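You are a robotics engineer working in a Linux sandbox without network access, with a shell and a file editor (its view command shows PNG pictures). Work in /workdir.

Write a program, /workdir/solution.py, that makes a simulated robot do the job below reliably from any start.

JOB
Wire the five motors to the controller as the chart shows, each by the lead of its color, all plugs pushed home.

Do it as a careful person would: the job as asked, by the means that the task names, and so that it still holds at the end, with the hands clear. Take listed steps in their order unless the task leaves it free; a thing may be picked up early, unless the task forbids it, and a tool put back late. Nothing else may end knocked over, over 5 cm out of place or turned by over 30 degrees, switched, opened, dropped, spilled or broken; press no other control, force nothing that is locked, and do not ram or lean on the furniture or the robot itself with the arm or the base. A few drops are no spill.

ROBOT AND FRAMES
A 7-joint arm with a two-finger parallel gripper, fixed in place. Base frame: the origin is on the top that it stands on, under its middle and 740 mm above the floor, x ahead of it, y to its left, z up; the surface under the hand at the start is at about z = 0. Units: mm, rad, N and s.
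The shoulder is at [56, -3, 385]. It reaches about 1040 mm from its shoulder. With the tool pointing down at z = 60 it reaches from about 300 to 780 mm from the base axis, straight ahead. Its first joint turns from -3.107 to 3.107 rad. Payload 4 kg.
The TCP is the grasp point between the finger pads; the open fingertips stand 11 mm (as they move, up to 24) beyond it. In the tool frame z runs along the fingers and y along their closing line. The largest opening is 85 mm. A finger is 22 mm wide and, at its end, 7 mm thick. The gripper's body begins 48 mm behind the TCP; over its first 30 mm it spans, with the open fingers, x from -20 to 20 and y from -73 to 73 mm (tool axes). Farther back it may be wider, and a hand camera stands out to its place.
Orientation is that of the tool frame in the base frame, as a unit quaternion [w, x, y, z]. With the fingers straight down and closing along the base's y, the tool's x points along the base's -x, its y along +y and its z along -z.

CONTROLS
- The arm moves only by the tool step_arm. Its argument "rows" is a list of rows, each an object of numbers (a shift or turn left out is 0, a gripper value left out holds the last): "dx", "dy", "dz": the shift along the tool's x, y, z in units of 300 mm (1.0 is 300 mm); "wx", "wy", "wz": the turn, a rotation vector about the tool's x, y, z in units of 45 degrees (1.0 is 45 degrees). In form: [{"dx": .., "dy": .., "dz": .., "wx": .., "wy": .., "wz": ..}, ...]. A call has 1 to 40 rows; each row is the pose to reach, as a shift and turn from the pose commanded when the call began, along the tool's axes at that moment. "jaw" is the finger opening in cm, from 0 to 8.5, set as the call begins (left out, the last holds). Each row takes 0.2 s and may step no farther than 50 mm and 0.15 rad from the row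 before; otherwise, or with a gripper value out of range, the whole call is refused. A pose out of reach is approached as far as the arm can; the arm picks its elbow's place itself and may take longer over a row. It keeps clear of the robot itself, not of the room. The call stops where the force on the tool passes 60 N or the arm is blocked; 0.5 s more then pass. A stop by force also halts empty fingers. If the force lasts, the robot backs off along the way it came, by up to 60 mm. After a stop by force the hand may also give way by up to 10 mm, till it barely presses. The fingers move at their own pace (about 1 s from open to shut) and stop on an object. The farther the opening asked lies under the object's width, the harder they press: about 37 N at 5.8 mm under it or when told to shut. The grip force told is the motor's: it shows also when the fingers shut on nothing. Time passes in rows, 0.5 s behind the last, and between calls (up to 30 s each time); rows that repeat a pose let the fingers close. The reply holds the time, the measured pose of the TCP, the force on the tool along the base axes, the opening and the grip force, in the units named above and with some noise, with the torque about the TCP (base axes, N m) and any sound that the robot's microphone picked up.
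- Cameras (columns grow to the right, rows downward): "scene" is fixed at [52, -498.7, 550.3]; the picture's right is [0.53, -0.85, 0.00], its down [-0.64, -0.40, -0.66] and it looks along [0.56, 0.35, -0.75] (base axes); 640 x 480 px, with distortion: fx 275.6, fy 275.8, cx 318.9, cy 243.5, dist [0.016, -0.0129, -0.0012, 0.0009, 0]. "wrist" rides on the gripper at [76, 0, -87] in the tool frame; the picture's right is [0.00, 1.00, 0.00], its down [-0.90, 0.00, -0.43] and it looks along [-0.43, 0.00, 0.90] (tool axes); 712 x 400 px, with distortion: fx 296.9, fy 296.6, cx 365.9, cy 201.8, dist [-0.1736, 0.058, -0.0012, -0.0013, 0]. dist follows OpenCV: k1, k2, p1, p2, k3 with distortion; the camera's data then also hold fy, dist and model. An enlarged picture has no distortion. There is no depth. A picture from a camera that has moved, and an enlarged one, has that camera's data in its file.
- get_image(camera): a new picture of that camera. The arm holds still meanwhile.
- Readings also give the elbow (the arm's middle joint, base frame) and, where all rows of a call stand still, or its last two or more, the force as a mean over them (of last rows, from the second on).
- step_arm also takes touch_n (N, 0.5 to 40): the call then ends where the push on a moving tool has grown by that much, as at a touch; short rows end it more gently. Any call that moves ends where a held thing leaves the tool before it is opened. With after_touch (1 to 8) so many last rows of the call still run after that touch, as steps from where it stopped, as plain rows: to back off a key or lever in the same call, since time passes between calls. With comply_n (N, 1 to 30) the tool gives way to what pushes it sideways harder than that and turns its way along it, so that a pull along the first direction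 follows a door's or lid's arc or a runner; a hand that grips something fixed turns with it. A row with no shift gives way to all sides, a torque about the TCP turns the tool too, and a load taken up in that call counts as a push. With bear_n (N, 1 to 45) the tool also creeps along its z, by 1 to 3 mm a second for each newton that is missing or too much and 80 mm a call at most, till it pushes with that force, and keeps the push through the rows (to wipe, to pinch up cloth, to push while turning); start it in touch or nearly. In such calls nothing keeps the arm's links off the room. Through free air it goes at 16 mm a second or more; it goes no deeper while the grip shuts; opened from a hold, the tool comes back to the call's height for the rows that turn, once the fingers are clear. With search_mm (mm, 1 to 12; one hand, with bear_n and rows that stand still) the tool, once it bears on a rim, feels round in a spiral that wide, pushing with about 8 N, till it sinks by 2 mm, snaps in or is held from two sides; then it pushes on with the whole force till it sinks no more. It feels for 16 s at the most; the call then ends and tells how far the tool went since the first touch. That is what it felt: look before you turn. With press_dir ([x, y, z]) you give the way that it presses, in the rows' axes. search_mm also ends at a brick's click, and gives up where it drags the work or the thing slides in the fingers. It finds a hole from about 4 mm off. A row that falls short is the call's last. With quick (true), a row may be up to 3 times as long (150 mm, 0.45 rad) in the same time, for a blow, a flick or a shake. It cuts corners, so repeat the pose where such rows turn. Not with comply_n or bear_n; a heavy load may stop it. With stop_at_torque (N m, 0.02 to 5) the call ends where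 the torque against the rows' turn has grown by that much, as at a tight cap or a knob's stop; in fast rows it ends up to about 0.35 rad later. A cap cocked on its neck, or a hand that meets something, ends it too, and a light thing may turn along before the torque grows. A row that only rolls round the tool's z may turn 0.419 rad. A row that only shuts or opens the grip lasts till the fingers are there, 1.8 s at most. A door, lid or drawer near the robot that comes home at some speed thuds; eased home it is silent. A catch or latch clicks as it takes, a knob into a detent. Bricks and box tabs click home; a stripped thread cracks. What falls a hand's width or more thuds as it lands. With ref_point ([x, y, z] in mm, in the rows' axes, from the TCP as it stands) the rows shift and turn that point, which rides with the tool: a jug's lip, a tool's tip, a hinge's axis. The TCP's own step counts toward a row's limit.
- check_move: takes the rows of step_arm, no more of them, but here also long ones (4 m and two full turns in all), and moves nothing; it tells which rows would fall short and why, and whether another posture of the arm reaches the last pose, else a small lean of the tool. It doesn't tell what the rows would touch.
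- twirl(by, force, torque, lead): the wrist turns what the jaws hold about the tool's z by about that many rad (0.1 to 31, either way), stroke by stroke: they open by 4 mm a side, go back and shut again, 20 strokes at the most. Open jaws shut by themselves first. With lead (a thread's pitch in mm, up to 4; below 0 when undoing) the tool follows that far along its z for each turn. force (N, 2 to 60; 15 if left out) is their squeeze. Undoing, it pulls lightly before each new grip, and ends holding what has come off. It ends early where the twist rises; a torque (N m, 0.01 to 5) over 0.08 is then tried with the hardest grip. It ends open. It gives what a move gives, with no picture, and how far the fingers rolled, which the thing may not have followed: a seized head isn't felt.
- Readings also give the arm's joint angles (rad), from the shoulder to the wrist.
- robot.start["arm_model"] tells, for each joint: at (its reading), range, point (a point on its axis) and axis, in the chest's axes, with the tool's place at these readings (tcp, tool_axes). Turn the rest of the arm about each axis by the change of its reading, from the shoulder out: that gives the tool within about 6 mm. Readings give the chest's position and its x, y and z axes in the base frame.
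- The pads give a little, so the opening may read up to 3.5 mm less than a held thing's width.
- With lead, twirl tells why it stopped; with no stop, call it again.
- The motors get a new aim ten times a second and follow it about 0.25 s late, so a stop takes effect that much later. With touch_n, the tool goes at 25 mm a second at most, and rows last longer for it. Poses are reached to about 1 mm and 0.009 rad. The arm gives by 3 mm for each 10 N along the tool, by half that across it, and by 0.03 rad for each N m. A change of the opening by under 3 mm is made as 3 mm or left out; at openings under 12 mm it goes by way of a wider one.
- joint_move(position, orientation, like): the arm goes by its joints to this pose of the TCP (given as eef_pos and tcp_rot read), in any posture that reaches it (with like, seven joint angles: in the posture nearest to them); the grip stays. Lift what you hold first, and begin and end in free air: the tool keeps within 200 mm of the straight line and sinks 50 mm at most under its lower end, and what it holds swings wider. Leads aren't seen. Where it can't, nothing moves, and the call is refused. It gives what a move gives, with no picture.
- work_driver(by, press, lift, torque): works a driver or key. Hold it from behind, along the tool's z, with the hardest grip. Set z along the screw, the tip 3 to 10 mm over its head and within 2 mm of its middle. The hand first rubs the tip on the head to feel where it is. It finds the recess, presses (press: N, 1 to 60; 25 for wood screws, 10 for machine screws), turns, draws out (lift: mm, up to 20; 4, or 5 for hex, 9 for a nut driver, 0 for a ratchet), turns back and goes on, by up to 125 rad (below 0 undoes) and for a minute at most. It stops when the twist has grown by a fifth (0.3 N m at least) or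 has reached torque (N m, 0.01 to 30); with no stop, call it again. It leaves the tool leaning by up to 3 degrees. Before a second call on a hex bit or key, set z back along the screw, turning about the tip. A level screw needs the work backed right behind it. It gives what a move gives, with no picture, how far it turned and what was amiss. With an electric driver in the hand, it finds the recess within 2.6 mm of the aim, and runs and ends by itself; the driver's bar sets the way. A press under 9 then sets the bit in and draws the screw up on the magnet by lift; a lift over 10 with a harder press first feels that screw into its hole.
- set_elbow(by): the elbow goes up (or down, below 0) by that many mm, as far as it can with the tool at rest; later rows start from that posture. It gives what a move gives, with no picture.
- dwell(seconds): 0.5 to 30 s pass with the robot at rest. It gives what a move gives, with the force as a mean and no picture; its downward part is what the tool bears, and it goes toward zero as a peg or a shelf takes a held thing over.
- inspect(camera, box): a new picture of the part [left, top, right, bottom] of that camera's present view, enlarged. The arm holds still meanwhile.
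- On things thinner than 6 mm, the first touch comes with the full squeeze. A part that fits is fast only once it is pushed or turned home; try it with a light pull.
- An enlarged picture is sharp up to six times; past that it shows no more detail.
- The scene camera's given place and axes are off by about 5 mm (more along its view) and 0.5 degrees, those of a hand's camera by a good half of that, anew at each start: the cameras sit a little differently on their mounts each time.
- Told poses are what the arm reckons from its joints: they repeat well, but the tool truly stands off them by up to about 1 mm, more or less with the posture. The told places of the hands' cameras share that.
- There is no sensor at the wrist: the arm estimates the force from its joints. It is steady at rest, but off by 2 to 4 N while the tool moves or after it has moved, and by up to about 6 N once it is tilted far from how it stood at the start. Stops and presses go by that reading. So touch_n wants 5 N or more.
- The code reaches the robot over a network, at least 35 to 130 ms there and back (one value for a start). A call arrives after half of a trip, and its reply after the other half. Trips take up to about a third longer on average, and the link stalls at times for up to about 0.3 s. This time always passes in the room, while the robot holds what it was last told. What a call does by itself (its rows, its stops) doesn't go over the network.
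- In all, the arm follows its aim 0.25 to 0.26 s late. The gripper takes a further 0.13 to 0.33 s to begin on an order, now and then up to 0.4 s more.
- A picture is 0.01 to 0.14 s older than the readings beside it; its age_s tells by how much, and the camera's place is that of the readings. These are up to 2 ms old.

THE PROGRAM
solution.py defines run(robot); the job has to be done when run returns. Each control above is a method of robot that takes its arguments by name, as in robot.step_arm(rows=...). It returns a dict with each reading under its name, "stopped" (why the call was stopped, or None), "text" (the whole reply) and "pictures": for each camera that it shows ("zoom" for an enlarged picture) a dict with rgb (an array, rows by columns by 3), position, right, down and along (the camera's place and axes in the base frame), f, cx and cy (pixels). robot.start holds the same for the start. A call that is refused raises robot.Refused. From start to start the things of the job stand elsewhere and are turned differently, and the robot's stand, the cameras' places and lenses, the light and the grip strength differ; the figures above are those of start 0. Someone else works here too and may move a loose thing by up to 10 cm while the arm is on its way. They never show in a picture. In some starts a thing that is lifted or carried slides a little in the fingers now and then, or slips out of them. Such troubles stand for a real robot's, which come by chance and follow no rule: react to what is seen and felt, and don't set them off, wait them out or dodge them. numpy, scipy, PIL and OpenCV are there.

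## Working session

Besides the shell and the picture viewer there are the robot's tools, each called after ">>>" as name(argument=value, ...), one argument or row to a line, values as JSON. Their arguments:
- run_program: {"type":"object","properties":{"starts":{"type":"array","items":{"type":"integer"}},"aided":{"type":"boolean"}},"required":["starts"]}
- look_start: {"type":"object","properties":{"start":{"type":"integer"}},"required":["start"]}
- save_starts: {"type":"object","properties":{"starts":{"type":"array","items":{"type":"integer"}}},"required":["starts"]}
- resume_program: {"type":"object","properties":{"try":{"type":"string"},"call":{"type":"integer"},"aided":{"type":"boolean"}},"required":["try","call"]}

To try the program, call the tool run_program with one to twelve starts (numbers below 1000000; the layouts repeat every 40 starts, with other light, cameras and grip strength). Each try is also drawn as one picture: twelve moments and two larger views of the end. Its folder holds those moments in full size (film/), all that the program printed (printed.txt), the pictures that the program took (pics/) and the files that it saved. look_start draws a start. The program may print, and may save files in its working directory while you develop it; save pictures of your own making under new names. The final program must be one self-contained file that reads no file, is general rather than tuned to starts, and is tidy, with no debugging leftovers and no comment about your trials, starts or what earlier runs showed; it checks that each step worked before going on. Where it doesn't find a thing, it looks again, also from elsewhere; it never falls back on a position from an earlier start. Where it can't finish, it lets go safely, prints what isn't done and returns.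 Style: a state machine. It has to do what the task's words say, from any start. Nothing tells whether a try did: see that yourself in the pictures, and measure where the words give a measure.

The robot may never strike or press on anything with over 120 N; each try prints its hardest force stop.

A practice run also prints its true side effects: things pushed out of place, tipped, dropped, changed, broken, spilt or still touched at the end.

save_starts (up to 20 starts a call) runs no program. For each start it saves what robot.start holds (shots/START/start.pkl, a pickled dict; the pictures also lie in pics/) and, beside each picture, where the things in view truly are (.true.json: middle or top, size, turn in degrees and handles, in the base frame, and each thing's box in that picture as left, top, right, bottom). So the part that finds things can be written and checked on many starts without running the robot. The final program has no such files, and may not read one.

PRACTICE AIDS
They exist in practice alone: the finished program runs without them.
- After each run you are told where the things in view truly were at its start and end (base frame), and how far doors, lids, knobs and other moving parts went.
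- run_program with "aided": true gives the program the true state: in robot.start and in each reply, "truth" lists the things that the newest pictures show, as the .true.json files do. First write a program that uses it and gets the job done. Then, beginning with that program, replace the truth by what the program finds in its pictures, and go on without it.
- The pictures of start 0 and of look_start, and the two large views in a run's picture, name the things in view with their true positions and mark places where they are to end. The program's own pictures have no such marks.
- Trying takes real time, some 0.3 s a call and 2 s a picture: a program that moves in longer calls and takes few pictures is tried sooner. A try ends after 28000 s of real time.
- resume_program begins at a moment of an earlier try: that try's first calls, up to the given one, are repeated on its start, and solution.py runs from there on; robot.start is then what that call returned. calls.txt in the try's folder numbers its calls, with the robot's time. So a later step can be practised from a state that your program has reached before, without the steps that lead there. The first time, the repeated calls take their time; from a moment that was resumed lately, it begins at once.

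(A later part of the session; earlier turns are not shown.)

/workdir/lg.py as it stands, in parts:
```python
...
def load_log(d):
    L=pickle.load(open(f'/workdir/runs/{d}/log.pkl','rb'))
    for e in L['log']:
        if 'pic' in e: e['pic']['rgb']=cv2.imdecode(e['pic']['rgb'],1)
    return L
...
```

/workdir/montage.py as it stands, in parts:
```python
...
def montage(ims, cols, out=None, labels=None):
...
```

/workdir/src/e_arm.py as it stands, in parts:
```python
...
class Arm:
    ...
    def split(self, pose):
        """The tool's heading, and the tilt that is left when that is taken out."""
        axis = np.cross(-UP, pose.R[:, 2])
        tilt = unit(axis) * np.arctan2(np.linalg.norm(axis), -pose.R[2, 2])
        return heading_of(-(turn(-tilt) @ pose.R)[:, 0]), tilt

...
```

```bash
cd /workdir && cat src/h_job.py dev_job.py
```

```text
# ---------------------------------------------------------------- the job

MOST_GRASPS = 45
PUSH_FORCE = 30.0
STANDOFF = 18.0
LARGEST_GAP = 1.5
PUSH_OFFSETS = [UP * z for z in (0, 1.2, -1.2, 0)]
SURVEY_VARIANTS = [(0, 330, 80), (-80, 280, 110), (80, 280, 40), (0, 420, 100)]


class Job:
    """The state machine: each state is a method that returns the next one."""

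    def __init__(self, robot):
        self.robot = robot
        self.arm = Arm(robot)
        self.rig = None
        self.wiring = {}
        self.seated = {}
        self.planner = Planner(self.arm, self.wiring, self.seated)
        self.bench = self.plan = self.grip = self.socket = None
        self.grasps = self.pushes = self.vain_surveys = 0
        self.presses = Counter()
        self.checked = set()

    def run(self):
        state = self.find_rig
        while state:
            state = state()

    # ---- helpers

    def go(self, goal, **options):
        """Travel to a pose over everything in the way; False if the tool didn't get there."""
        for _ in range(2):
            self.arm.move(*self.planner.route(goal), rest=1, **options)
            if self.arm.is_at(goal):
                return True
        return False

    def withdraw(self):
        """Let go, and draw the fingers back along themselves."""
        self.arm.grip(PLUG_OPENING + 1)
        here = self.arm.pose
        self.arm.move(here.shifted(-25 * here.R[:, 2]), here.shifted(-25 * here.R[:, 2] + 35 * UP), pace=15)

    def failed(self):
        plan = self.plan
        place = plan.tool.out([0, 0, 20]) if plan.along_cord else plan.plug.pose.p
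        self.planner.failures.append(("move" if plan.socket is None else "plug", place))

    def measure_grip(self):
        """Find the plug between the fingers anew; returns the picture, or None if it isn't there."""
        arm, colour = self.arm, self.plan.plug.colour
        if not 16 < arm.opening < 21:
            return None
        guess = arm.pose @ self.grip
        view = arm.look(guess.out([4, 0, 0]), 3.4)
        pose, found = held_plug(view, colour, guess)
        if found < 0.6:
            return None
        self.grip = arm.pose.inverse() @ pose
        return view

    def seat_gap(self, socket):
        """By how many mm the plug stands out of a socket, or None if there is none in it."""
        seat = seat_pose(SOCKETS[socket])
        self.go(self.planner.viewpoint(seat.p, 175, 65))
        view = self.arm.look(seat.p, 3.0)
        colour = self.seated[socket]
        score, pose = match_plug(view, colour, seat, [BASE], 10)
        pose, found = fit_plug(view, colour, pose, SEATED)
        offset = seat.into(pose.p)
        return -offset[0] if score > 0.6 and found > 0.45 and abs(offset[1]) < 4 else None

    # ---- getting to know the place

    def find_rig(self):
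        arm = self.arm
        guesses = [guess for picture in self.robot.start["pictures"].values()
                   for guess in find_rig(colour_maps(View(picture), np.ones(3)))]
        here = arm.pose
        arm.move(here.shifted(UP * max(0, 340 - here.p[2])))
        lookouts = [Pose(rig.out([30, -50, 340]), hand_axes(heading_of(rig.R[:, 1])))
                    for score, rig in sorted(guesses, key=lambda guess: -guess[0])[:1] if score > SURE_RIG]
        bearing = arm.bearing(arm.pose)
        for swing in (0, 0.7, -0.7, 1.4, -1.4, 2.1, -2.1):
            way = bearing * (1 - min(1, abs(swing))) + swing
            lookouts += [Pose(arm.shoulder * [1, 1, 0] + 430 * level(way) + 400 * UP, hand_axes(way + np.pi + side))
                         for side in (-1.2, 1.2)]
        for lookout in lookouts:
            arm.move(lookout, rest=1)
            view = arm.look()
            for score, self.rig in find_rig(view)[:1]:
                if score > SURE_RIG and self.calibrated():
                    return self.read_chart
        print("Not done: the controller and the motors were not found.")
        return None

    def calibrated(self):
        """Look at the sockets from several sides, and work in the rig's frame if they are where it has them."""
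        arm = self.arm

        def at(x, y, z, swing=0.0):
            return Pose(self.rig.out([x, y, z]), hand_axes(heading_of(self.rig.R[:, 1]) + swing))

        arm.move(at(30, -70, max(340, arm.pose.p[2])), at(30, -40, 250), rest=1)
        view = arm.look()
        score, self.rig = (find_rig(view) + [(0, None)])[0]
        if score > SURE_RIG:
            arm.gains = white_balance(view, self.rig.out(BENCH_PATCH))
            views = []
            for swing, distance, z in ((0, 110, 150), (-0.6, 75, 80), (0, 60, 75), (0.6, 75, 80)):
                arm.move(at(distance * np.sin(swing), -distance * np.cos(swing), z, swing), rest=2)
                views.append(arm.look(self.rig.out(SOCKETS[2]), 2.5))
            rig, error, agreeing = calibrate(views, self.rig)
            if agreeing >= 9:
                arm.frame, arm.camera_error = rig, error
                return True
        arm.move(arm.pose.shifted(UP * (400 - arm.pose.p[2])))
        return False

    def read_chart(self):
        self.wiring.update({colour: (row, 5 + row) for row, colour in enumerate(("red", "green", "blue", "yellow", "orange"))})
        self.arm.grip(PLUG_OPENING)
        return self.survey

    # ---- choosing

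    def survey(self):
        """Look over the bench; after a look in vain, from other places."""
        if len(self.seated) == len(SOCKETS):
            return self.check_all
        shift, height, behind = SURVEY_VARIANTS[self.vain_surveys]
        spots = [np.array([x + shift, -135, 0]) for x in (-200, 40, 280)]
        views = []
        for spot in spots if self.arm.pose.p[0] < 40 else spots[::-1]:
            self.go(self.planner.viewpoint(spot, height, behind))
            views.append(self.arm.look())
        wanted = {colour: len(self.planner.free_sockets(colour)) for colour in self.wiring}
        self.bench = Bench(views, {colour: count for colour, count in wanted.items() if count}, self.seated)
        return self.choose

    def choose(self):
        if self.grasps >= MOST_GRASPS:
            return self.leave
        self.plan = self.planner.choose(self.bench)
        if self.plan is None:
            self.vain_surveys += 1
            return self.survey if self.vain_surveys < len(SURVEY_VARIANTS) else self.leave
        tool = self.plan.tool
        if not self.go(tool.shifted(-HOVER * tool.R[:, 2])):
            self.grasps += 1
            self.failed()
            return self.choose
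        return self.grasp if self.plan.plug.seen_close or self.plan.along_cord else self.look_closely

    def look_closely(self):
        """See exactly how the chosen plug lies now, and what is next to it."""
        old = self.plan.plug
        view = self.arm.look(old.pose.p, 2.4)
        score, pose = max((lying_plug(view, old.colour, old.pose.p, np.arange(24) * np.pi / 12, 12, on_edge)
                           for on_edge in (False, True)), key=lambda item: item[0])
        if score < 0.5:
            self.grasps += 1
            self.failed()
            return self.survey
        self.bench.plugs = [Plug.seen(view, old.colour, pose, score, close=True) if plug is old else plug
                            for plug in self.bench.plugs]
        return self.choose

    # ---- handling

    def grasp(self):
        arm, plan = self.arm, self.plan
        self.grasps += 1
        self.vain_surveys = self.pushes = 0
        tool, down = plan.tool, plan.tool.R[:, 2]
        low = tip_height(tool) < HIGH / 2
        arm.move(tool.shifted(-20 * down), pace=15, rest=1)
        touched = not arm.move(tool.shifted(4 * low * down), pace=2.5, rest=1, touch_n=6)
        height = tip_height(arm.pose)
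        if height > (16 if plan.along_cord else HIGH + 2):
            self.failed()
            self.withdraw()
            return self.survey
        if touched and height > 2 and not plan.along_cord:
            arm.move(arm.pose.shifted(UP))
        arm.grip(0)
        if plan.along_cord:
            handle = flat_pose(*arm.pose.out([0, 0, 22])[:2], heading_of(plan.cord_way), 2.0)
        else:
            handle = plan.plug.pose.shifted(UP * height * (touched and height < 2))
        self.grip = between_pads(arm.pose.inverse() @ handle, rolled=abs(tool.R[2, 1]) > 0.1)
        if not plan.along_cord and arm.opening < 9:
            self.failed()
            self.withdraw()
            return self.survey
        arm.move(arm.pose.shifted(-20 * down), arm.pose.shifted(-20 * down + 40 * UP), pace=15, rest=1)
        if plan.socket is None:
            self.failed()
            return self.lay_down
        self.socket = plan.socket
        return self.carry if self.grip_is_good() else self.lay_down

    def grip_is_good(self):
        good = self.measure_grip() is not None and self.planner.allows_plugging(self.grip, self.socket, -2)
        if not good:
            self.failed()
        return good

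    def carry(self):
        """Bring the plug to just before its socket."""
        seat = seat_pose(SOCKETS[self.socket]) @ self.grip.inverse()
        self.go(seat.shifted(-45 * AHEAD + 35 * UP), pace=25)
        self.arm.move(seat.shifted(-STANDOFF * AHEAD - 10 * AHEAD), seat.shifted(-STANDOFF * AHEAD), pace=12, rest=2)
        return self.push

    def push(self):
        """Line the nose up with the socket's mouth as one picture shows both, and push till it snaps."""
        arm, mouth = self.arm, SOCKETS[self.socket]
        view = self.measure_grip()
        if view is None or self.pushes == len(PUSH_OFFSETS) or not self.planner.allows_plugging(self.grip, self.socket, -2):
            self.failed()
            arm.move(arm.pose.shifted(-20 * AHEAD), pace=12)
            return self.lay_down
        pixel = find_socket(view, BASE, mouth, 3)
        if pixel is not None:
            ray = view.rays(pixel)[0]
            mouth = view.pose.p + ray * (ray @ (mouth - view.pose.p))
        seat = seat_pose(mouth + PUSH_OFFSETS[self.pushes]) @ self.grip.inverse()
        self.pushes += 1
        arm.move(seat.shifted(-STANDOFF * AHEAD), seat.shifted(-12 * AHEAD), pace=4, rest=2)
        arm.move(seat.shifted(35 * AHEAD), pace=2, touch_n=PUSH_FORCE)
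        snapped = "snap" in arm.reading["text"]
        arm.relax(AHEAD)
        if snapped or (seat.p - arm.pose.p) @ AHEAD < 4.5:
            self.seated[self.socket] = self.plan.plug.colour
            self.checked.clear()
            self.withdraw()
            return self.check_seat if snapped else self.press_home
        arm.move(seat.shifted(-STANDOFF * AHEAD), pace=4, rest=2)
        return self.push

    def lay_down(self):
        arm = self.arm
        if self.plan.along_cord or arm.opening > 1:
            place = self.planner.resting_place(self.plan, self.grip, self.bench) or self.plan.tool
            self.go(place.shifted(50 * UP), pace=25)
            arm.move(place.shifted(18 * UP), pace=15)
            arm.move(place.shifted(0.5 * UP), pace=3, touch_n=6)
        self.withdraw()
        return self.survey

    # ---- making sure

    def check_seat(self):
        gap = self.seat_gap(self.socket)
        if gap is None:
            del self.seated[self.socket]
        elif gap > LARGEST_GAP and self.presses[self.socket] < 3:
            return self.press_home
        else:
            self.checked.add(self.socket)
        return self.survey

    def press_home(self):
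        """Push on the back of a plug that is part way in, with the fingers astride its boot."""
        arm, socket = self.arm, self.socket
        self.presses[socket] += 1
        gap = self.seat_gap(socket)
        if gap is None:
            return self.check_seat
        back = seat_pose(SOCKETS[socket]).shifted(-(gap + BODY_HALF[0] + 4) * AHEAD)
        tools = (grasp_pose(back, hand_axes(np.pi / 2, lean, roll), 0.0, SOCKET_HEIGHT - 6 - 18 * abs(roll))
                 for lean, roll, _ in PLUG_GRIPS)
        tool = next((tool for tool in tools if arm.can_reach(tool, 2)), None)
        if tool is not None:
            self.go(tool.shifted(40 * UP))
            arm.grip(13)
            if arm.move(tool.shifted(-15 * tool.R[:, 2]), tool, pace=3, touch_n=8):
                arm.grip(9)
                arm.move(tool.shifted(60 * AHEAD), pace=2, touch_n=38)
                arm.relax(AHEAD)
                arm.move(arm.pose.shifted(-2 * AHEAD))
            self.withdraw()
            self.checked.clear()
        return self.check_seat

    def check_all(self):
        """Look at every plug once more after the last one was handled."""
        unchecked = [socket for socket in self.seated if socket not in self.checked]
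        if not unchecked:
            return self.leave
        self.socket = min(unchecked, key=lambda socket: abs(SOCKETS[socket, 0] - self.arm.pose.p[0]))
        return self.check_seat

    def leave(self):
        self.go(self.planner.viewpoint(np.array([30.0, -135, 0]), 380, 60))
        for colour, sockets in self.wiring.items():
            for socket, end in zip(sockets, ("controller", "motor")):
                if socket not in self.seated:
                    print(f"Not done: the {colour} lead is not plugged into the {end}.")
        return None


def run(robot):
    Job(robot).run()


# ---- dev only
import pickle, time as _time
LOG=[]; OUT=[]
def P(*a): OUT.append(' '.join(str(x) for x in a))
def V(a,n=0): return '['+' '.join(('%.'+str(n)+'f')%x for x in np.ravel(a))+']'
class Rec:
    def __init__(s,robot): s.r=robot; s.start=robot.start; s.Refused=robot.Refused; s.job=None; s.tag=''; s.n=0
    def __getattr__(s,n):
        f=getattr(s.r,n)
        def g(**kw):
            r=f(**kw); s.n+=1; arm=s.job.arm
            if n in('inspect','get_image'):
                for k,p in r['pictures'].items():
                    q=dict(p); q['rgb']=cv2.imencode('.png',p['rgb'])[1]
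                    P('    pic',len(LOG))
                    LOG.append(dict(tag=s.tag,cam=kw['camera'],pic=q,truth=r.get('truth'),err=arm.camera_error.copy(),gains=arm.gains.copy(),tool=(arm.pose.p,arm.pose.R),frame=(arm.frame.p,arm.frame.R),jaw=arm.opening,seated=dict(s.job.seated),
                        colour=s.job.plan.plug.colour if s.job.plan else None,socket=s.job.socket,grip=(s.job.grip.p,s.job.grip.R) if s.job.grip else None))
            else:
                heard=[l for l in r['text'].split('\n') if l.startswith('heard')]
                if r.get('stopped') or heard:
                    P('    #%d'%s.n,V(arm.frame.into(r['eef_pos']),1),'F',V(np.array(r['ft_force'])@arm.frame.R),r['grip_width'],(r['stopped'] or '')[:110],*heard)
            return r
        return g
def _grip(g): return V(g.p,1)+V(np.degrees(turn_vector(np.diag([-1,1,-1.])@g.R)),1)
def _wrap(name,show):
    f=globals()[name]
    def g(*a,**k):
        r=f(*a,**k); show(a,r); return r
    globals()[name]=g
def run(robot):
    rec=Rec(robot); job=Job(rec); rec.job=job; arm=job.arm; state=job.find_rig; line=[]; t0=_time.process_time()
    _wrap('held_plug',lambda a,r:P('    held',_grip(arm.pose.inverse()@r[0]),'%.2f'%r[1],arm.opening,'prior',_grip(arm.pose.inverse()@a[2])))
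    _wrap('find_socket',lambda a,r:a[1] is BASE and P('    socket',None if r is None else V(a[0].pose.p+a[0].rays(r)[0]*(a[0].rays(r)[0]@(a[2]-a[0].pose.p))-a[2],1)))
    sg=job.seat_gap
    def seat_gap(s):
        g=sg(s); P('    gap',s,g if g is None else '%.1f'%g); return g
    job.seat_gap=seat_gap
    try:
        while state:
            name=state.__name__; rec.tag=name; P('%s #%d t=%.0f'%(name,rec.n,arm.reading['time_s']))
            state=state(); nxt=state.__name__ if state else ''
            if name=='find_rig': P('    shoulder',V(arm.shoulder),'err',V(arm.camera_error[:3],1))
            if name=='survey' and nxt=='choose': P('   ',*['%s%s%d/%.1f/%d/%d'%(p.colour[0],V(p.pose.p[:2]),np.degrees(heading_of(p.pose.R[:,0])),p.score,p.beside,p.across) for p in job.bench.plugs])
            if name=='choose' and job.plan:
                p=job.plan; h,t=arm.split(p.tool); P('    plan',p.plug.colour,V(p.plug.pose.p,1),'hd %d'%np.degrees(heading_of(p.plug.pose.R[:,0])),'edge'*int(p.plug.on_edge),'b%d a%d'%(p.plug.beside,p.plug.across),'sock',p.socket,'cord',p.along_cord,'cost %.1f'%p.cost,'lean/roll',V(np.degrees(np.arcsin([-p.tool.R[2,0],p.tool.R[2,1]]))),'tip %.0f reach %.0f'%(tip_height(p.tool),arm.reach(p.tool)))
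            if name=='grasp': p=job.plan; line.append(p.plug.colour[0]+(str(p.socket) if p.socket is not None else 'C' if p.along_cord else 'M')+('' if nxt=='carry' or p.socket is None and nxt=='lay_down' else '!'))
            if name=='push' and nxt!='check_seat': line[-1]+={'push':'+','lay_down':'v','press_home':''}.get(nxt,'?')
            if name=='press_home': line.append('P%d'%job.socket)
            if name=='look_closely' and nxt=='survey': line.append('?')
    finally:
        print(' '.join(line),'| seated',len(job.seated),'cpu %.0f'%(_time.process_time()-t0))
        open('trace.txt','w').write('\n'.join(OUT)); pickle.dump(dict(log=LOG),open('log.pkl','wb'))
```

>>> run_program(
  starts=[7],
)

```text
start 7: the program ran to its end; ended at 1115 s after 637 calls; force stops 0; side effects: none; picture: runs/011_start7/film.png
truly, at the start (base frame, mm): red motor lead middle [669.0, -238.0, 4.0]; red plug middle [676.0, -145.0, 6.0], turned -23.0 degrees; red plug middle [732.0, -167.0, 7.0], turned -23.0 degrees; green motor lead middle [450.0, -249.0, 3.0]; green plug middle [399.0, -171.0, 6.0], turned 14.0 degrees; green plug middle [456.0, -156.0, 6.0], turned 15.0 degrees; blue motor lead middle [700.0, -161.0, 3.0]; blue plug middle [714.0, -68.0, 6.0], turned -27.0 degrees; blue plug middle [768.0, -96.0, 6.0], turned -27.0 degrees; yellow motor lead middle [245.0, -173.0, 3.0]; yellow plug middle [245.0, -79.0, 6.0], turned -18.0 degrees; yellow plug middle [302.0, -98.0, 6.0], turned -18.0 degrees; orange motor lead middle [521.0, -148.0, 3.0]; orange plug middle [454.0, -81.0, 6.0], turned 28.0 degrees; orange plug middle [508.0, -55.0, 6.0], turned 26.0 degrees; wiring chart middle [523.0, 229.0, 133.0], turned 11.0 degrees
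truly, at the end (base frame, mm): red motor lead middle [381.0, -105.0, 21.0]; red plug middle [444.0, -48.0, 34.0], turned 1.0 degrees; red plug middle [310.0, -59.0, 35.0], turned 1.0 degrees; green motor lead middle [440.0, -142.0, 22.0]; green plug middle [375.0, -59.0, 34.0], turned 0.0 degrees; green plug middle [482.0, -48.0, 34.0], turned 1.0 degrees; blue motor lead middle [572.0, -112.0, 22.0]; blue plug middle [664.0, -59.0, 34.0], turned -2.0 degrees; blue plug middle [520.0, -48.0, 34.0], turned 1.0 degrees; yellow motor lead middle [648.0, -136.0, 14.0]; yellow plug middle [558.0, -48.0, 34.0], turned 1.0 degrees; yellow plug middle [729.0, -59.0, 34.0], turned -2.0 degrees; orange motor lead middle [584.0, -167.0, 27.0]; orange plug middle [595.0, -48.0, 34.0], turned -2.0 degrees; orange plug middle [577.0, -145.0, 24.0], turned 169.0 degrees; wiring chart middle [523.0, 229.0, 133.0], turned 11.0 degrees
Not done: the orange lead is not plugged into the motor.
g6 P6 g6 g1 b7 P7 b7 r0 r5+ P5 bC b2 y3! yC y8 yC yC y3 oM! oC o4! o4 oC oM oC oM oM oC oM oC o9! ? oC ? | seated 9 cpu 85
```

View /workdir/runs/011_start7/film.png

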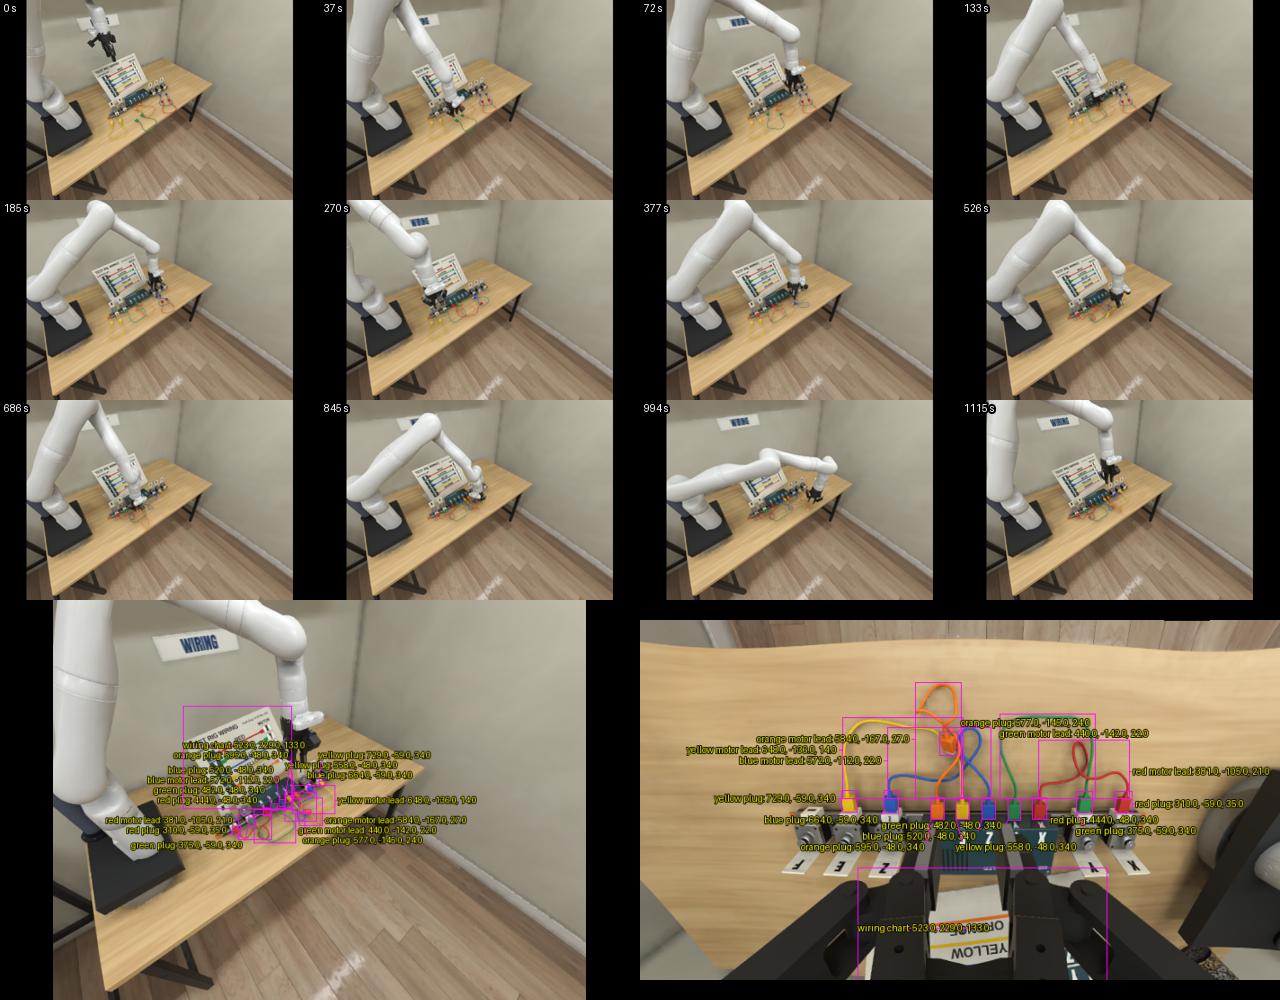

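```bash
cd /workdir && grep -v '^    pic' runs/011_start7/trace.txt | cut -c1-220 | head -230
```

```text
find_rig #0 t=0
    shoulder [-459 35 385] err [0.3 1.8 -1.7]
read_chart #14 t=20
survey #15 t=23
    r[213 -131]67/1.4/35/0 r[156 -109]67/1.4/2/0 g[-121 -135]103/1.4/0/0 g[-64 -121]105/1.3/156/0 b[248 -60]63/1.4/0/0 b[195 -32]63/1.4/0/0 y[-218 -62]72/1.3/12/0 y[-275 -43]72/1.3/16/0 o[-65 -46]115/1.3/0/0 o[-11 -20]11
choose #21 t=31
    plan green [-120.8 -135.4 6.0] hd 103  b0 a0 sock 6 cord 0.0 cost 0.0 lean/roll [-0 0] tip 0 reach 385
look_closely #22 t=36
choose #23 t=36
    plan green [-121.4 -134.9 6.0] hd 104  b0 a0 sock 6 cord 0.0 cost 0.0 lean/roll [-0 0] tip 0 reach 384
grasp #24 t=37
    #26 [-119.8 -138.4 24.0] F [0 -1 2] 25.5 stopped in row 11: the force on the tool changed by as much as was asked; the commanded pose now lies on the r
    held [-4.0 1.2 18.9][-0.4 -0.2 -0.4] 0.89 17.9 prior [-3.9 0.0 18.5][-0.0 0.6 0.0]
carry #29 t=45
push #31 t=49
    held [-9.6 1.1 19.7][-0.2 31.6 -0.4] 0.99 17.9 prior [-4.0 1.2 18.9][-0.4 -0.2 -0.4]
    socket [-0.1 0.0 0.0]
    #34 [-144.2 -38.3 44.8] F [-0 0 -1] 17.9 stopped in row 19: the force on the tool changed by as much as was asked; the commanded pose now lies on the r
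press_home #36 t=63
    gap 6 None
check_seat #38 t=65
    gap 6 None
survey #40 t=67
    r[212 -131]66/1.4/29/0 r[156 -109]68/1.4/2/0 g[-63 -104]58/1.3/100/0 g[-141 -36]78/1.3/0/0 b[248 -60]63/1.4/0/0 b[195 -32]63/1.4/0/0 y[-218 -62]72/1.3/6/1 y[-275 -43]72/1.3/11/0 o[-65 -45]117/1.3/0/0 o[-12 -20]115/1.
choose #46 t=74
    plan green [-140.6 -36.2 6.0] hd 78  b0 a0 sock 6 cord 0.0 cost 0.0 lean/roll [-0 0] tip 0 reach 331
look_closely #47 t=81
choose #48 t=81
    plan green [-141.8 -35.4 5.9] hd 77  b0 a0 sock 6 cord 0.0 cost 0.0 lean/roll [-0 0] tip 0 reach 329
grasp #49 t=83
    #51 [-142.2 -39.3 24.0] F [-1 -1 -0] 26.9 stopped in row 11: the force on the tool changed by as much as was asked; the commanded pose now lies on the r
    held [-4.1 1.3 19.0][0.2 -0.3 -0.1] 0.98 17.9 prior [-3.8 0.0 18.6][-0.0 1.3 0.0]
carry #54 t=91
push #56 t=95
    held [-4.1 0.9 19.3][-0.2 0.1 -0.2] 0.91 17.9 prior [-4.1 1.3 19.0][0.2 -0.3 -0.1]
    socket [-0.0 -0.2 -0.2]
    #59 [-143.6 -26.2 52.7] F [-0 -2 -1] 17.9 stopped in row 15: the force on the tool changed by as much as was asked; the commanded pose now lies on the r heard: snap
check_seat #61 t=103
    gap 6 1.1
survey #63 t=104
    r[156 -109]67/1.4/3/0 r[213 -131]66/1.4/30/0 g[-62 -104]62/1.3/124/0 b[248 -60]62/1.4/0/0 b[195 -32]63/1.4/0/0 y[-218 -62]72/1.3/12/0 y[-275 -43]73/1.3/9/2 o[-65 -45]117/1.3/0/0 o[-12 -20]115/1.2/0/0
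choose #69 t=112
    plan green [-62.5 -104.3 6.0] hd 62  b124 a0 sock 1 cord 0.0 cost 2.1 lean/roll [-0 0] tip 5 reach 422
look_closely #70 t=118
choose #71 t=118
    plan green [-62.8 -103.7 5.9] hd 63  b112 a0 sock 1 cord 0.0 cost 2.1 lean/roll [-0 0] tip 5 reach 422
grasp #72 t=120
    held [-9.3 0.7 23.2][0.4 -0.1 -0.2] 0.89 17.9 prior [-8.4 0.0 23.0][-0.0 0.1 -0.0]
carry #77 t=127
push #79 t=131
    held [-9.4 0.8 23.6][0.2 -0.1 -0.3] 0.93 17.9 prior [-9.3 0.7 23.2][0.4 -0.1 -0.2]
    socket [0.0 -0.2 -0.2]
    #82 [-37.0 -19.1 57.7] F [-1 -1 -0] 17.9 stopped in row 18: the force on the tool changed by as much as was asked; the commanded pose now lies on the r heard: snap
check_seat #84 t=140
    gap 1 -2.4
survey #86 t=141
    r[212 -131]67/1.4/39/0 r[156 -109]68/1.4/3/0 b[248 -60]63/1.4/0/0 b[195 -32]62/1.4/0/0 y[-218 -62]72/1.4/7/0 y[-275 -43]73/1.2/14/0 o[-65 -46]117/1.3/0/0 o[-12 -19]115/0.9/7/0
choose #92 t=149
    plan blue [248.2 -60.3 6.0] hd 63  b0 a0 sock 7 cord 0.0 cost 0.0 lean/roll [-0 0] tip 0 reach 715
look_closely #93 t=154
choose #94 t=154
    plan blue [247.9 -59.3 6.0] hd 62  b0 a0 sock 7 cord 0.0 cost 0.0 lean/roll [-0 0] tip 0 reach 714
grasp #95 t=156
    #97 [246.9 -62.8 24.1] F [-1 1 -0] 26.9 stopped in row 11: the force on the tool changed by as much as was asked; the commanded pose now lies on the r
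    held [-3.7 0.9 18.9][0.0 -0.3 -0.5] 0.87 17.9 prior [-3.6 0.0 18.5][-0.0 1.6 0.0]
carry #100 t=164
push #102 t=168
    held [-9.5 1.4 19.8][-0.0 31.6 -0.4] 1.00 17.9 prior [-3.7 0.9 18.9][0.0 -0.3 -0.5]
    socket [-0.3 0.1 0.1]
    #105 [146.4 -37.9 45.6] F [-1 -1 -1] 17.9 stopped in row 23: the force on the tool changed by as much as was asked; the commanded pose now lies on the r
press_home #107 t=183
    gap 7 None
check_seat #109 t=185
    gap 7 None
survey #111 t=187
    r[154 -110]61/1.5/0/0 r[204 -110]69/1.1/7/30 b[191 -35]58/1.4/0/0 b[155 -29]106/1.3/0/0 y[-218 -62]72/1.3/13/0 y[-275 -43]73/1.2/12/0 o[-65 -46]116/1.3/0/0 o[-11 -19]116/0.9/0/0
choose #117 t=195
    plan blue [191.2 -35.2 5.9] hd 58  b0 a0 sock 7 cord 0.0 cost 1.5 lean/roll [-0 13] tip 0 reach 715
look_closely #118 t=201
choose #119 t=201
    plan blue [191.0 -35.0 5.9] hd 57  b0 a0 sock 7 cord 0.0 cost 1.5 lean/roll [-0 13] tip 0 reach 715
grasp #120 t=204
    held [-3.7 0.3 22.2][-10.0 0.9 0.3] 0.85 19.1 prior [-3.2 0.0 22.2][-13.2 3.3 0.4]
carry #125 t=211
push #127 t=216
    held [-3.7 1.0 22.3][-9.1 0.2 0.2] 0.83 19.1 prior [-3.7 0.3 22.2][-10.0 0.9 0.3]
    socket [-0.2 0.0 0.1]
    #130 [148.9 -25.0 56.4] F [-1 -2 -0] 18.9 stopped in row 22: the force on the tool changed by as much as was asked; the commanded pose now lies on the r heard: snap
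check_seat #132 t=225
    gap 7 0.8
survey #134 t=227
    r[157 -117]73/1.5/0/0 r[197 -115]85/1.1/62/7 b[133 -32]126/1.4/24/0 y[-218 -62]72/1.4/7/0 y[-275 -43]72/1.3/14/1 o[-66 -46]117/1.3/0/0 o[-11 -19]115/0.9/0/0
choose #140 t=235
    plan red [157.3 -117.5 5.9] hd 73  b0 a0 sock 0 cord 0.0 cost 0.6 lean/roll [-0 0] tip 0 reach 637
look_closely #141 t=242
choose #142 t=242
    plan red [157.2 -117.1 5.9] hd 72  b0 a0 sock 0 cord 0.0 cost 0.6 lean/roll [-0 0] tip 0 reach 637
grasp #143 t=244
    #145 [155.4 -124.7 24.2] F [-1 1 1] 27.1 stopped in row 11: the force on the tool changed by as much as was asked; the commanded pose now lies on the r
    held [-8.1 0.8 18.9][0.3 1.3 0.1] 0.89 17.9 prior [-7.7 0.0 18.6][-0.0 1.7 0.0]
carry #148 t=252
push #150 t=257
    held [-8.4 1.0 18.8][0.2 1.3 0.0] 0.93 17.9 prior [-8.1 0.8 18.9][0.3 1.3 0.1]
    socket [-0.1 0.1 0.1]
    #153 [-75.1 -19.4 52.1] F [0 -2 -1] 17.9 stopped in row 17: the force on the tool changed by as much as was asked; the commanded pose now lies on the r heard: snap
check_seat #155 t=266
    gap 0 1.2
survey #157 t=267
    r[135 -122]14/1.4/18/0 b[130 -35]131/1.4/0/0 y[-218 -62]72/1.3/9/0 y[-275 -43]73/1.2/12/0 o[-66 -45]118/1.1/58/0 o[-12 -18]115/0.9/4/0
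choose #163 t=275
    plan red [134.9 -121.6 5.9] hd 14  b18 a0 sock 5 cord 0.0 cost 1.7 lean/roll [9 -0] tip 5 reach 571
look_closely #164 t=281
choose #165 t=281
    plan red [137.4 -121.3 6.2] hd 14  b60 a0 sock 5 cord 0.0 cost 1.7 lean/roll [9 0] tip 5 reach 573
grasp #166 t=284
    held [-0.5 0.5 25.4][-0.2 12.4 -0.0] 0.93 17.9 prior [-3.0 -0.0 25.6][-0.0 12.2 0.0]
carry #171 t=291
push #173 t=297
    held [-0.2 1.2 25.6][-0.2 5.9 -0.3] 0.80 17.9 prior [-0.5 0.5 25.4][-0.2 12.4 -0.0]
    socket [0.0 -0.0 -0.0]
    #176 [-209.2 -30.5 60.9] F [-0 -2 -1] 17.9 stopped in row 11: the force on the tool changed by as much as was asked; the commanded pose now lies on the r
push #177 t=304
    held [-0.7 1.4 25.5][-0.3 12.5 -0.5] 0.81 17.9 prior [-0.2 1.2 25.6][-0.2 5.9 -0.3]
    socket [-0.3 -0.1 -0.1]
    #180 [-208.9 -30.9 60.5] F [0 2 -1] 17.9 stopped in row 12: the force on the tool changed by as much as was asked; the commanded pose now lies on the r
press_home #182 t=313
    gap 5 5.1
    #189 [-209.2 -45.2 50.3] F [0 -2 -0] 7.6 stopped in row 15: the force on the tool changed by as much as was asked; the commanded pose now lies on the r heard: snap
check_seat #192 t=330
    gap 5 1.3
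survey #194 t=331
    b[128 -37]136/1.4/0/0 y[-275 -43]72/1.3/7/1 y[-218 -62]72/1.2/14/12 o[-66 -44]117/1.2/46/0 o[-11 -19]116/0.9/0/0
choose #200 t=339
    plan blue [127.6 -36.9 6.1] hd 136  b0 a0 sock None cord 52.0 cost 6.9 lean/roll [-0 0] tip 0 reach 635
grasp #201 t=345
    #203 [164.3 -72.9 24.1] F [-1 -0 1] 26.9 stopped in row 11: the force on the tool changed by as much as was asked; the commanded pose now lies on the r
lay_down #205 t=353
    #208 [100.6 -129.0 28.2] F [-0 1 1] 2.1 stopped in row 6: the force on the tool changed by as much as was asked; the commanded pose now lies on the ro
survey #210 t=362
    b[88 -89]133/1.3/0/0 y[-275 -43]73/1.3/5/2 y[-218 -62]72/1.2/20/15 o[-66 -44]117/1.1/46/0 o[-12 -19]115/0.9/1/0
choose #216 t=370
    plan blue [87.6 -88.9 5.9] hd 133  b0 a0 sock 2 cord 0.0 cost 0.6 lean/roll [-0 0] tip 0 reach 570
look_closely #217 t=375
choose #218 t=375
    plan blue [85.4 -89.6 6.4] hd 132  b24 a0 sock 2 cord 0.0 cost 2.1 lean/roll [-0 0] tip 5 reach 567
grasp #219 t=377
    held [-7.0 1.1 20.3][-17.9 5.5 1.3] 0.90 20.7 prior [-8.5 0.0 22.9][0.0 6.0 -0.0]
carry #224 t=385
push #226 t=390
    held [-5.7 1.2 21.9][2.8 9.1 -0.7] 0.94 18.4 prior [-7.0 1.1 20.3][-17.9 5.5 1.3]
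    socket [-0.3 -0.1 -0.0]
    #229 [0.2 -19.3 54.6] F [-2 -2 -2] 18.4 stopped in row 19: the force on the tool changed by as much as was asked; the commanded pose now lies on the r heard: snap
check_seat #231 t=403
    gap 2 1.0
survey #233 t=405
    y[-275 -43]73/1.2/11/1 y[-218 -62]72/1.1/20/11 o[-66 -44]117/1.2/45/0 o[-217 -63]84/0.8/26/304
choose #239 t=413
    plan yellow [-217.8 -62.0 5.9] hd 72  b20 a11 sock 3 cord 0.0 cost 3.2 lean/roll [-0 0] tip 5 reach 267
look_closely #240 t=418
choose #241 t=418
    plan yellow [-218.1 -61.9 6.0] hd 71  b0 a0 sock 3 cord 0.0 cost 1.2 lean/roll [-0 0] tip 0 reach 267
grasp #242 t=420
    #244 [-218.2 -70.0 29.6] F [0 2 3] 27.6 stopped in row 9: the force on the tool changed by as much as was asked; the commanded pose now lies on the ro
lay_down #247 t=432
survey #249 t=435
    y[-275 -43]73/1.3/15/0 y[-217 -60]75/1.1/77/52 o[-66 -44]117/1.2/47/0 o[-10 -22]-101/0.8/132/0
choose #255 t=442
    plan yellow [-216.8 -59.9 5.9] hd 75  b77 a52 sock None cord 46.0 cost 6.8 lean/roll [-0 0] tip 0 reach 278
grasp #256 t=448
    #258 [-225.6 -107.5 23.9] F [-0 -0 1] 26.9 stopped in row 11: the force on the tool changed by as much as was asked; the commanded pose now lies on the r
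lay_down #260 t=456
survey #265 t=466
    y[111 -94]68/1.3/0/0 y[-83 -143]143/1.1/4/35 o[-66 -45]117/1.2/45/0
choose #271 t=473
    plan yellow [111.5 -94.3 6.0] hd 68  b0 a0 sock 8 cord 0.0 cost 0.0 lean/roll [-0 0] tip 0 reach 587
look_closely #272 t=478
choose #273 t=478
    plan yellow [110.6 -93.7 6.1] hd 68  b0 a0 sock 8 cord 0.0 cost 0.0 lean/roll [-0 0] tip 0 reach 586
grasp #274 t=480
    #276 [109.3 -97.0 24.1] F [0 0 1] 27.1 stopped in row 11: the force on the tool changed by as much as was asked; the commanded pose now lies on the r
    held [-3.5 0.9 18.8][-0.1 -0.2 -0.3] 0.98 17.9 prior [-3.5 0.0 18.4][-0.0 1.2 0.0]
carry #279 t=488
push #281 t=492
    held [-3.8 1.0 18.7][0.0 -0.1 -0.3] 0.88 17.9 prior [-3.5 0.9 18.8][-0.1 -0.2 -0.3]
    socket [-0.1 0.2 0.2]
    #284 [210.7 -25.5 53.2] F [1 -2 -1] 17.9 stopped in row 24: the force on the tool changed by as much as was asked; the commanded pose now lies on the r heard: snap
check_seat #286 t=502
    gap 8 0.8
survey #288 t=504
    y[-47 -149]179/1.1/62/12 o[-66 -45]118/1.2/54/0
choose #294 t=512
    plan yellow [-47.1 -148.6 5.9] hd 179  b62 a12 sock 3 cord 0.0 cost 2.7 lean/roll [-0 0] tip 5 reach 461
look_closely #295 t=516
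choose #296 t=516
    plan yellow [-47.6 -149.7 6.2] hd 177  b78 a62 sock None cord 106.0 cost 7.8 lean/roll [-0 0] tip 0 reach 557
grasp #297 t=519
    #299 [54.4 -172.0 24.2] F [-0 -0 -1] 26.9 stopped in row 11: the force on the tool changed by as much as was asked; the commanded pose now lies on the r
lay_down #301 t=526
survey #306 t=535
    y[106 -71]134/1.1/10/18 o[-66 -45]119/1.2/55/0 o[-11 -20]119/0.8/60/44
choose #312 t=544
    plan yellow [105.8 -70.8 6.0] hd 134  b10 a18 sock 3 cord 0.0 cost 3.0 lean/roll [-0 0] tip 5 reach 584
look_closely #313 t=548
choose #314 t=548
    plan yellow [105.6 -69.5 6.0] hd 129  b61 a41 sock None cord 46.0 cost 6.9 lean/roll [-0 0] tip 0 reach 612
grasp #315 t=550
    #317 [133.6 -107.4 24.0] F [0 -1 1] 27.1 stopped in row 11: the force on the tool changed by as much as was asked; the commanded pose now lies on the r
lay_down #319 t=558
survey #324 t=566
    y[61 -167]163/1.5/3/0 o[-66 -45]118/1.2/56/0 o[-10 -23]-97/0.8/124/0
choose #330 t=574
    plan yellow [61.3 -166.8 5.9] hd 163  b3 a0 sock 3 cord 0.0 cost 0.6 lean/roll [-0 0] tip 0 reach 569
look_closely #331 t=578
choose #332 t=578
    plan yellow [61.0 -167.2 6.0] hd 164  b0 a5 sock 3 cord 0.0 cost 0.8 lean/roll [-0 0] tip 0 reach 569
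grasp #333 t=580
    #335 [68.5 -169.0 24.2] F [-1 1 0] 26.9 stopped in row 11: the force on the tool changed by as much as was asked; the commanded pose now lies on the r
    held [-8.0 0.9 18.8][-0.2 0.8 -0.5] 0.93 17.9 prior [-7.8 0.0 18.5][0.0 1.2 0.0]
carry #338 t=588
push #340 t=593
    held [-6.7 1.2 18.8][-0.6 0.7 -0.2] 0.93 17.9 prior [-8.0 0.9 18.8][-0.2 0.8 -0.5]
    socket [-0.1 -0.1 -0.1]
    #343 [39.4 -18.0 52.4] F [-1 -3 -0] 17.9 stopped in row 20: the force on the tool changed by as much as was asked; the commanded pose now lies on the r heard: snap
check_seat #345 t=602
    gap 3 1.4
survey #347 t=604
    o[-66 -45]118/1.2/48/0
choose #353 t=612
    plan orange [-65.9 -45.2 6.0] hd 118  b48 a0 sock None cord 0.0 cost 7.3 lean/roll [28 -11] tip 5 reach 495
look_closely #354 t=616
```

```bash
cd /workdir && grep -v '^    pic' runs/011_start7/trace.txt | cut -c1-200 | sed 's/the force on the tool changed by as much as was asked; the commanded pose now lies on the r/T/' | tail -n +231 | grep -v '^choose\|^look_c' | head -120; cat lg.py montage.py; sed -n 1,45p runs/011_start7/trace.txt | grep -B1 -A1 'pic' | cut -c1-60 | tail -20
```

```text
    plan orange [-66.1 -46.0 6.0] hd 119  b0 a0 sock None cord 0.0 cost 7.1 lean/roll [26 -23] tip 0 reach 475
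grasp #356 t=618
survey #361 t=628
    o[-57 -38]114/1.1/43/58 o[-12 -20]120/0.9/65/48
    plan orange [-57.2 -38.1 5.9] hd 114  b43 a58 sock None cord 148.0 cost 8.5 lean/roll [-0 0] tip 0 reach 500
grasp #368 t=641
    #370 [-0.4 -157.5 24.1] F [-1 -1 1] 27.6 stopped in row 11: T
lay_down #372 t=648
survey #377 t=657
    o[1 -126]-159/1.2/1/0 o[14 -78]163/1.0/104/14
    plan orange [1.4 -125.8 5.9] hd -159  b1 a0 sock 4 cord 0.0 cost 0.6 lean/roll [-0 0] tip 0 reach 497
    plan orange [0.6 -127.6 6.4] hd -162  b6 a0 sock 4 cord 0.0 cost 0.6 lean/roll [-0 0] tip 0 reach 497
grasp #386 t=673
    #388 [7.6 -124.9 24.1] F [-1 -1 -0] 27.1 stopped in row 11: T
lay_down #390 t=681
survey #395 t=691
    o[-76 -84]88/1.2/0/0 o[-38 -89]58/1.2/10/0
    plan orange [-76.4 -83.8 5.9] hd 88  b0 a0 sock 4 cord 0.0 cost 0.6 lean/roll [-0 0] tip 0 reach 407
    plan orange [-77.4 -83.3 6.2] hd 88  b0 a0 sock 4 cord 0.0 cost 0.6 lean/roll [-0 0] tip 0 reach 406
grasp #404 t=704
    #406 [-77.4 -91.7 24.0] F [-0 -0 1] 27.1 stopped in row 10: T
    held [-9.2 1.2 18.4][-0.0 3.9 -0.1] 0.93 17.9 prior [-8.5 0.0 18.3][-0.0 6.1 0.0]
carry #409 t=712
push #411 t=716
    held [-9.1 1.1 18.3][-0.2 4.3 -0.4] 0.98 17.9 prior [-9.2 1.2 18.4][-0.0 3.9 -0.1]
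    socket [-0.2 0.0 0.0]
    #414 [77.2 -20.9 51.1] F [-1 -3 -1] 17.9 stopped in row 20: T heard: snap
check_seat #416 t=726
    gap 4 1.1
survey #418 t=727
    o[-38 -71]133/1.2/36/0
    plan orange [-38.0 -71.0 6.0] hd 133  b36 a0 sock None cord 0.0 cost 6.2 lean/roll [14 -0] tip 5 reach 510
    plan orange [-39.5 -70.6 6.2] hd 134  b5 a131 sock None cord 46.0 cost 7.4 lean/roll [-0 0] tip 0 reach 480
grasp #427 t=742
    #429 [-1.6 -98.7 24.1] F [-0 -0 1] 26.9 stopped in row 11: T
lay_down #431 t=750
    #434 [139.9 -130.0 28.1] F [0 -0 2] 2.3 stopped in row 6: To
survey #436 t=759
    o[185 -118]23/1.2/172/0
    plan orange [184.6 -118.2 6.0] hd 23  b172 a0 sock None cord 0.0 cost 6.0 lean/roll [-0 0] tip 5 reach 662
    plan orange [184.5 -117.7 6.2] hd 24  b128 a0 sock None cord 0.0 cost 6.0 lean/roll [-0 0] tip 5 reach 662
grasp #445 t=773
lay_down #449 t=780
survey #454 t=789
    o[185 -124]25/1.2/145/0
    plan orange [184.9 -123.8 6.0] hd 25  b145 a0 sock None cord 70.0 cost 8.4 lean/roll [-0 0] tip 0 reach 615
grasp #461 t=802
    #463 [122.3 -158.6 24.0] F [-0 -0 2] 26.9 stopped in row 11: T
lay_down #465 t=809
    #468 [80.2 -109.8 28.1] F [-0 -1 2] 3.2 stopped in row 7: To
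survey #470 t=818
    o[142 -84]34/0.9/0/0
    plan orange [141.9 -83.7 6.0] hd 34  b0 a0 sock 9 cord 0.0 cost 0.9 lean/roll [0 -13] tip 0 reach 562
    plan orange [145.6 -87.4 9.2] hd 29 edge b0 a0 sock None cord 0.0 cost 5.2 lean/roll [14 -0] tip 0 reach 559
grasp #479 t=833
    #481 [139.3 -90.6 26.1] F [-1 -1 0] 27.1 stopped in row 10: T
lay_down #483 t=840
survey #488 t=848
    o[144 -86]31/1.0/0/0
    plan orange [144.5 -85.6 6.0] hd 31  b0 a0 sock 9 cord 0.0 cost 1.5 lean/roll [-0 -13] tip 0 reach 564
    plan orange [147.3 -88.2 9.1] hd 29 edge b0 a0 sock None cord 0.0 cost 8.2 lean/roll [14 0] tip 0 reach 562
grasp #497 t=863
    #499 [140.8 -92.0 25.8] F [-1 -0 1] 26.9 stopped in row 11: T
lay_down #501 t=871
survey #506 t=879
    o[146 -85]35/1.0/7/0
    plan orange [145.6 -85.3 6.0] hd 35  b7 a0 sock 9 cord 0.0 cost 1.5 lean/roll [0 -13] tip 0 reach 561
    plan orange [149.8 -88.4 9.1] hd 29 edge b0 a0 sock None cord 34.0 cost 11.3 lean/roll [-0 0] tip 0 reach 597
grasp #515 t=894
    #517 [118.7 -105.5 24.2] F [-1 0 1] 26.9 stopped in row 11: T
lay_down #519 t=902
survey #524 t=912
    #527 [39.5 -137.5 242.8] F [1 -1 -1] 27.1  heard: thud
    o[85 -235]-177/1.3/0/0
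    plan orange [85.1 -235.3 6.0] hd -177  b0 a0 sock 9 cord 0.0 cost 0.9 lean/roll [0 -13] tip 0 reach 653
    plan orange [84.4 -235.7 9.4] hd -174 edge b0 a0 sock None cord 0.0 cost 5.0 lean/roll [-0 0] tip 0 reach 611
grasp #533 t=927
    #535 [85.8 -235.7 24.0] F [-0 -1 -0] 27.6 stopped in row 11: T
lay_down #537 t=935
survey #542 t=943
    o[85 -236]-177/1.3/0/0
    plan orange [85.4 -235.9 6.0] hd -177  b0 a0 sock 9 cord 0.0 cost 0.9 lean/roll [-0 -13] tip 0 reach 653
    plan orange [84.8 -236.1 9.4] hd -175 edge b0 a0 sock None cord 70.0 cost 7.2 lean/roll [-0 0] tip 0 reach 660
grasp #551 t=961
lay_down #555 t=969
survey #560 t=978
    o[143 -198]-139/1.3/1/0
    plan orange [142.8 -197.8 6.0] hd -139  b1 a0 sock 9 cord 0.0 cost 1.5 lean/roll [-0 -13] tip 0 reach 709
    plan orange [139.8 -198.5 6.3] hd -135  b0 a0 sock 9 cord 0.0 cost 1.5 lean/roll [-0 -13] tip 0 reach 709
grasp #569 t=996
lay_down #573 t=1003
survey #578 t=1014
    o[103 -110]120/0.9/182/0
    plan orange [103.0 -109.8 5.9] hd 120  b182 a0 sock None cord 0.0 cost 6.0 lean/roll [-0 0] tip 5 reach 584
survey #586 t=1026
    o[105 -109]134/0.9/160/0
    plan orange [105.2 -109.0 6.1] hd 134  b160 a0 sock None cord 142.0 cost 11.4 lean/roll [-0 0] tip 0 reach 633
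grasp #594 t=1043
    #596 [142.8 -154.4 27.9] F [-0 -0 1] 26.9 stopped in row 10: T
lay_down #598 t=1050
survey #603 t=1058
    o[46 -106]-148/0.8/150/0
    plan orange [45.5 -105.7 6.0] hd -148  b150 a0 sock None cord 0.0 cost 6.0 lean/roll [-0 0] tip 5 reach 528
survey #612 t=1077
   
survey #618 t=1087
   
survey #624 t=1095
   
survey #630 t=1103
   
leave #636 t=1111
import pickle, cv2, numpy as np, glob, sys
def load_src(*parts):
    g={}
    src=''.join(open(f).read() for p in parts for f in sorted(glob.glob(f'/workdir/src/{p}_*.py')))
    open('/tmp/_mod.py','w').write(src)
    exec(compile(src,'/tmp/_mod.py','exec'),g); return g
def load_log(d):
    L=pickle.load(open(f'/workdir/runs/{d}/log.pkl','rb'))
    for e in L['log']:
        if 'pic' in e: e['pic']['rgb']=cv2.imdecode(e['pic']['rgb'],1)
    return L
np.set_printoptions(suppress=True,linewidth=170)
def draw(G,v,pose,im,col=(255,255,255),k=1):
    pts,_,_=G['plug_outline'](v,pose)
    for p in v.project(pose.out(pts)): cv2.circle(im,tuple(np.round(((p+.5)*k-.5)*8).astype(int)),10,col,-1,cv2.LINE_AA,shift=3)
import cv2, numpy as np, sys
def montage(ims, cols, out=None, labels=None):
    h=max(i.shape[0] for i in ims); w=max(i.shape[1] for i in ims)
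    rows=(len(ims)+cols-1)//cols
    M=np.zeros((rows*h,cols*w,3),np.uint8)
    for k,i in enumerate(ims):
        if i.ndim==2: i=cv2.cvtColor(i,cv2.COLOR_GRAY2BGR)
        r,c=divmod(k,cols); M[r*h:r*h+i.shape[0],c*w:c*w+i.shape[1]]=i
        if labels: cv2.putText(M,str(labels[k]),(c*w+4,r*h+18),0,0.6,(0,255,255),2)
    if out: cv2.imwrite(out,M)
    return M
if __name__=='__main__':
    out=sys.argv[1]; cols=int(sys.argv[2]); sc=float(sys.argv[3])
    ims=[cv2.resize(cv2.imread(f),None,fx=sc,fy=sc,interpolation=cv2.INTER_AREA if sc<1 else cv2.INTER_CUBIC) for f in sys.argv[4:]]
    montage(ims,cols,out,[f.split('/')[1]+' '+f.split('/')[-1][:-4] for f in sys.argv[4:]])
    held [-4.0 1.2 18.9][-0.4 -0.2 -0.4] 0.89 17.9 prior [-3
--
push #31 t=49
    pic 11
    held [-9.6 1.1 19.7][-0.2 31.6 -0.4] 0.99 17.9 prior [-4
--
press_home #36 t=63
    pic 12
    gap 6 None
check_seat #38 t=65
    pic 13
    gap 6 None
survey #40 t=67
    pic 14
    pic 15
    pic 16
    r[212 -131]66/1.4/29/0 r[156 -109]68/1.4/2/0 g[-63 -104]
--
look_closely #47 t=81
    pic 17
```

```bash
cd /workdir && cat > vw.py <<'EOF'
# usage: vw.py run cols scale idx... -> v/w.png
import sys,glob
from lg import *
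from montage import montage
def run_dir(s):
    return sorted(glob.glob(f'/workdir/runs/{s}*'))[-1].split('/')[-1]
def view_of(G,e):
    return G['colour_maps'](G['View'](e['pic'],e['err'],G['Pose'](*e['frame'])),e['gains'])
if __name__=='__main__':
    d=run_dir(sys.argv[1]); L=load_log(d)['log']; cols=int(sys.argv[2]); sc=float(sys.argv[3])
    idx=[]
    for a in sys.argv[4:]:
        if a.isdigit(): idx.append(int(a))
        elif '-' in a and a[0].isdigit(): lo,hi=a.split('-'); idx+=range(int(lo),int(hi)+1)
        else: idx+=[i for i,e in enumerate(L) if e['tag']==a]
    ims=[cv2.resize(L[i]['pic']['rgb'][...,::-1],(int(712*sc),int(400*sc)),interpolation=cv2.INTER_AREA) for i in idx]
    montage(ims,cols,'v/w.png',['%d %s'%(i,L[i]['tag']) for i in idx]); print(idx, L[idx[0]]['pic']['rgb'].shape)
EOF
python vw.py 011 2 1 10 11 18 19; ls -la runs/011_start7 | head; tail -3 runs/011_start7/calls.txt
```

```text
[10, 11, 18, 19] (398, 712, 3)
total 59752
drwxr-xr-x  4 agent agent     4096 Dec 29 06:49 .
drwxr-xr-x 23 agent agent     4096 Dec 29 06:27 ..
-rw-r--r--  1 agent agent    13314 Jan  1  1970 calls.txt
drwxr-xr-x  2 agent agent     4096 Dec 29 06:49 film
-rw-r--r--  1 agent agent  1289335 Jan  1  1970 film.png
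-rw-r--r--  1 agent agent 59753580 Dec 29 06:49 log.pkl
drwxr-xr-x  2 agent agent    16384 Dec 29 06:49 pics
-rw-r--r--  1 agent agent      180 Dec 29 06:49 printed.txt
-rw-r--r--  1 agent agent    62394 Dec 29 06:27 solution.py
635 1110.8 s step_arm
636 1110.9 s get_image
637 1114.6 s step_arm
```

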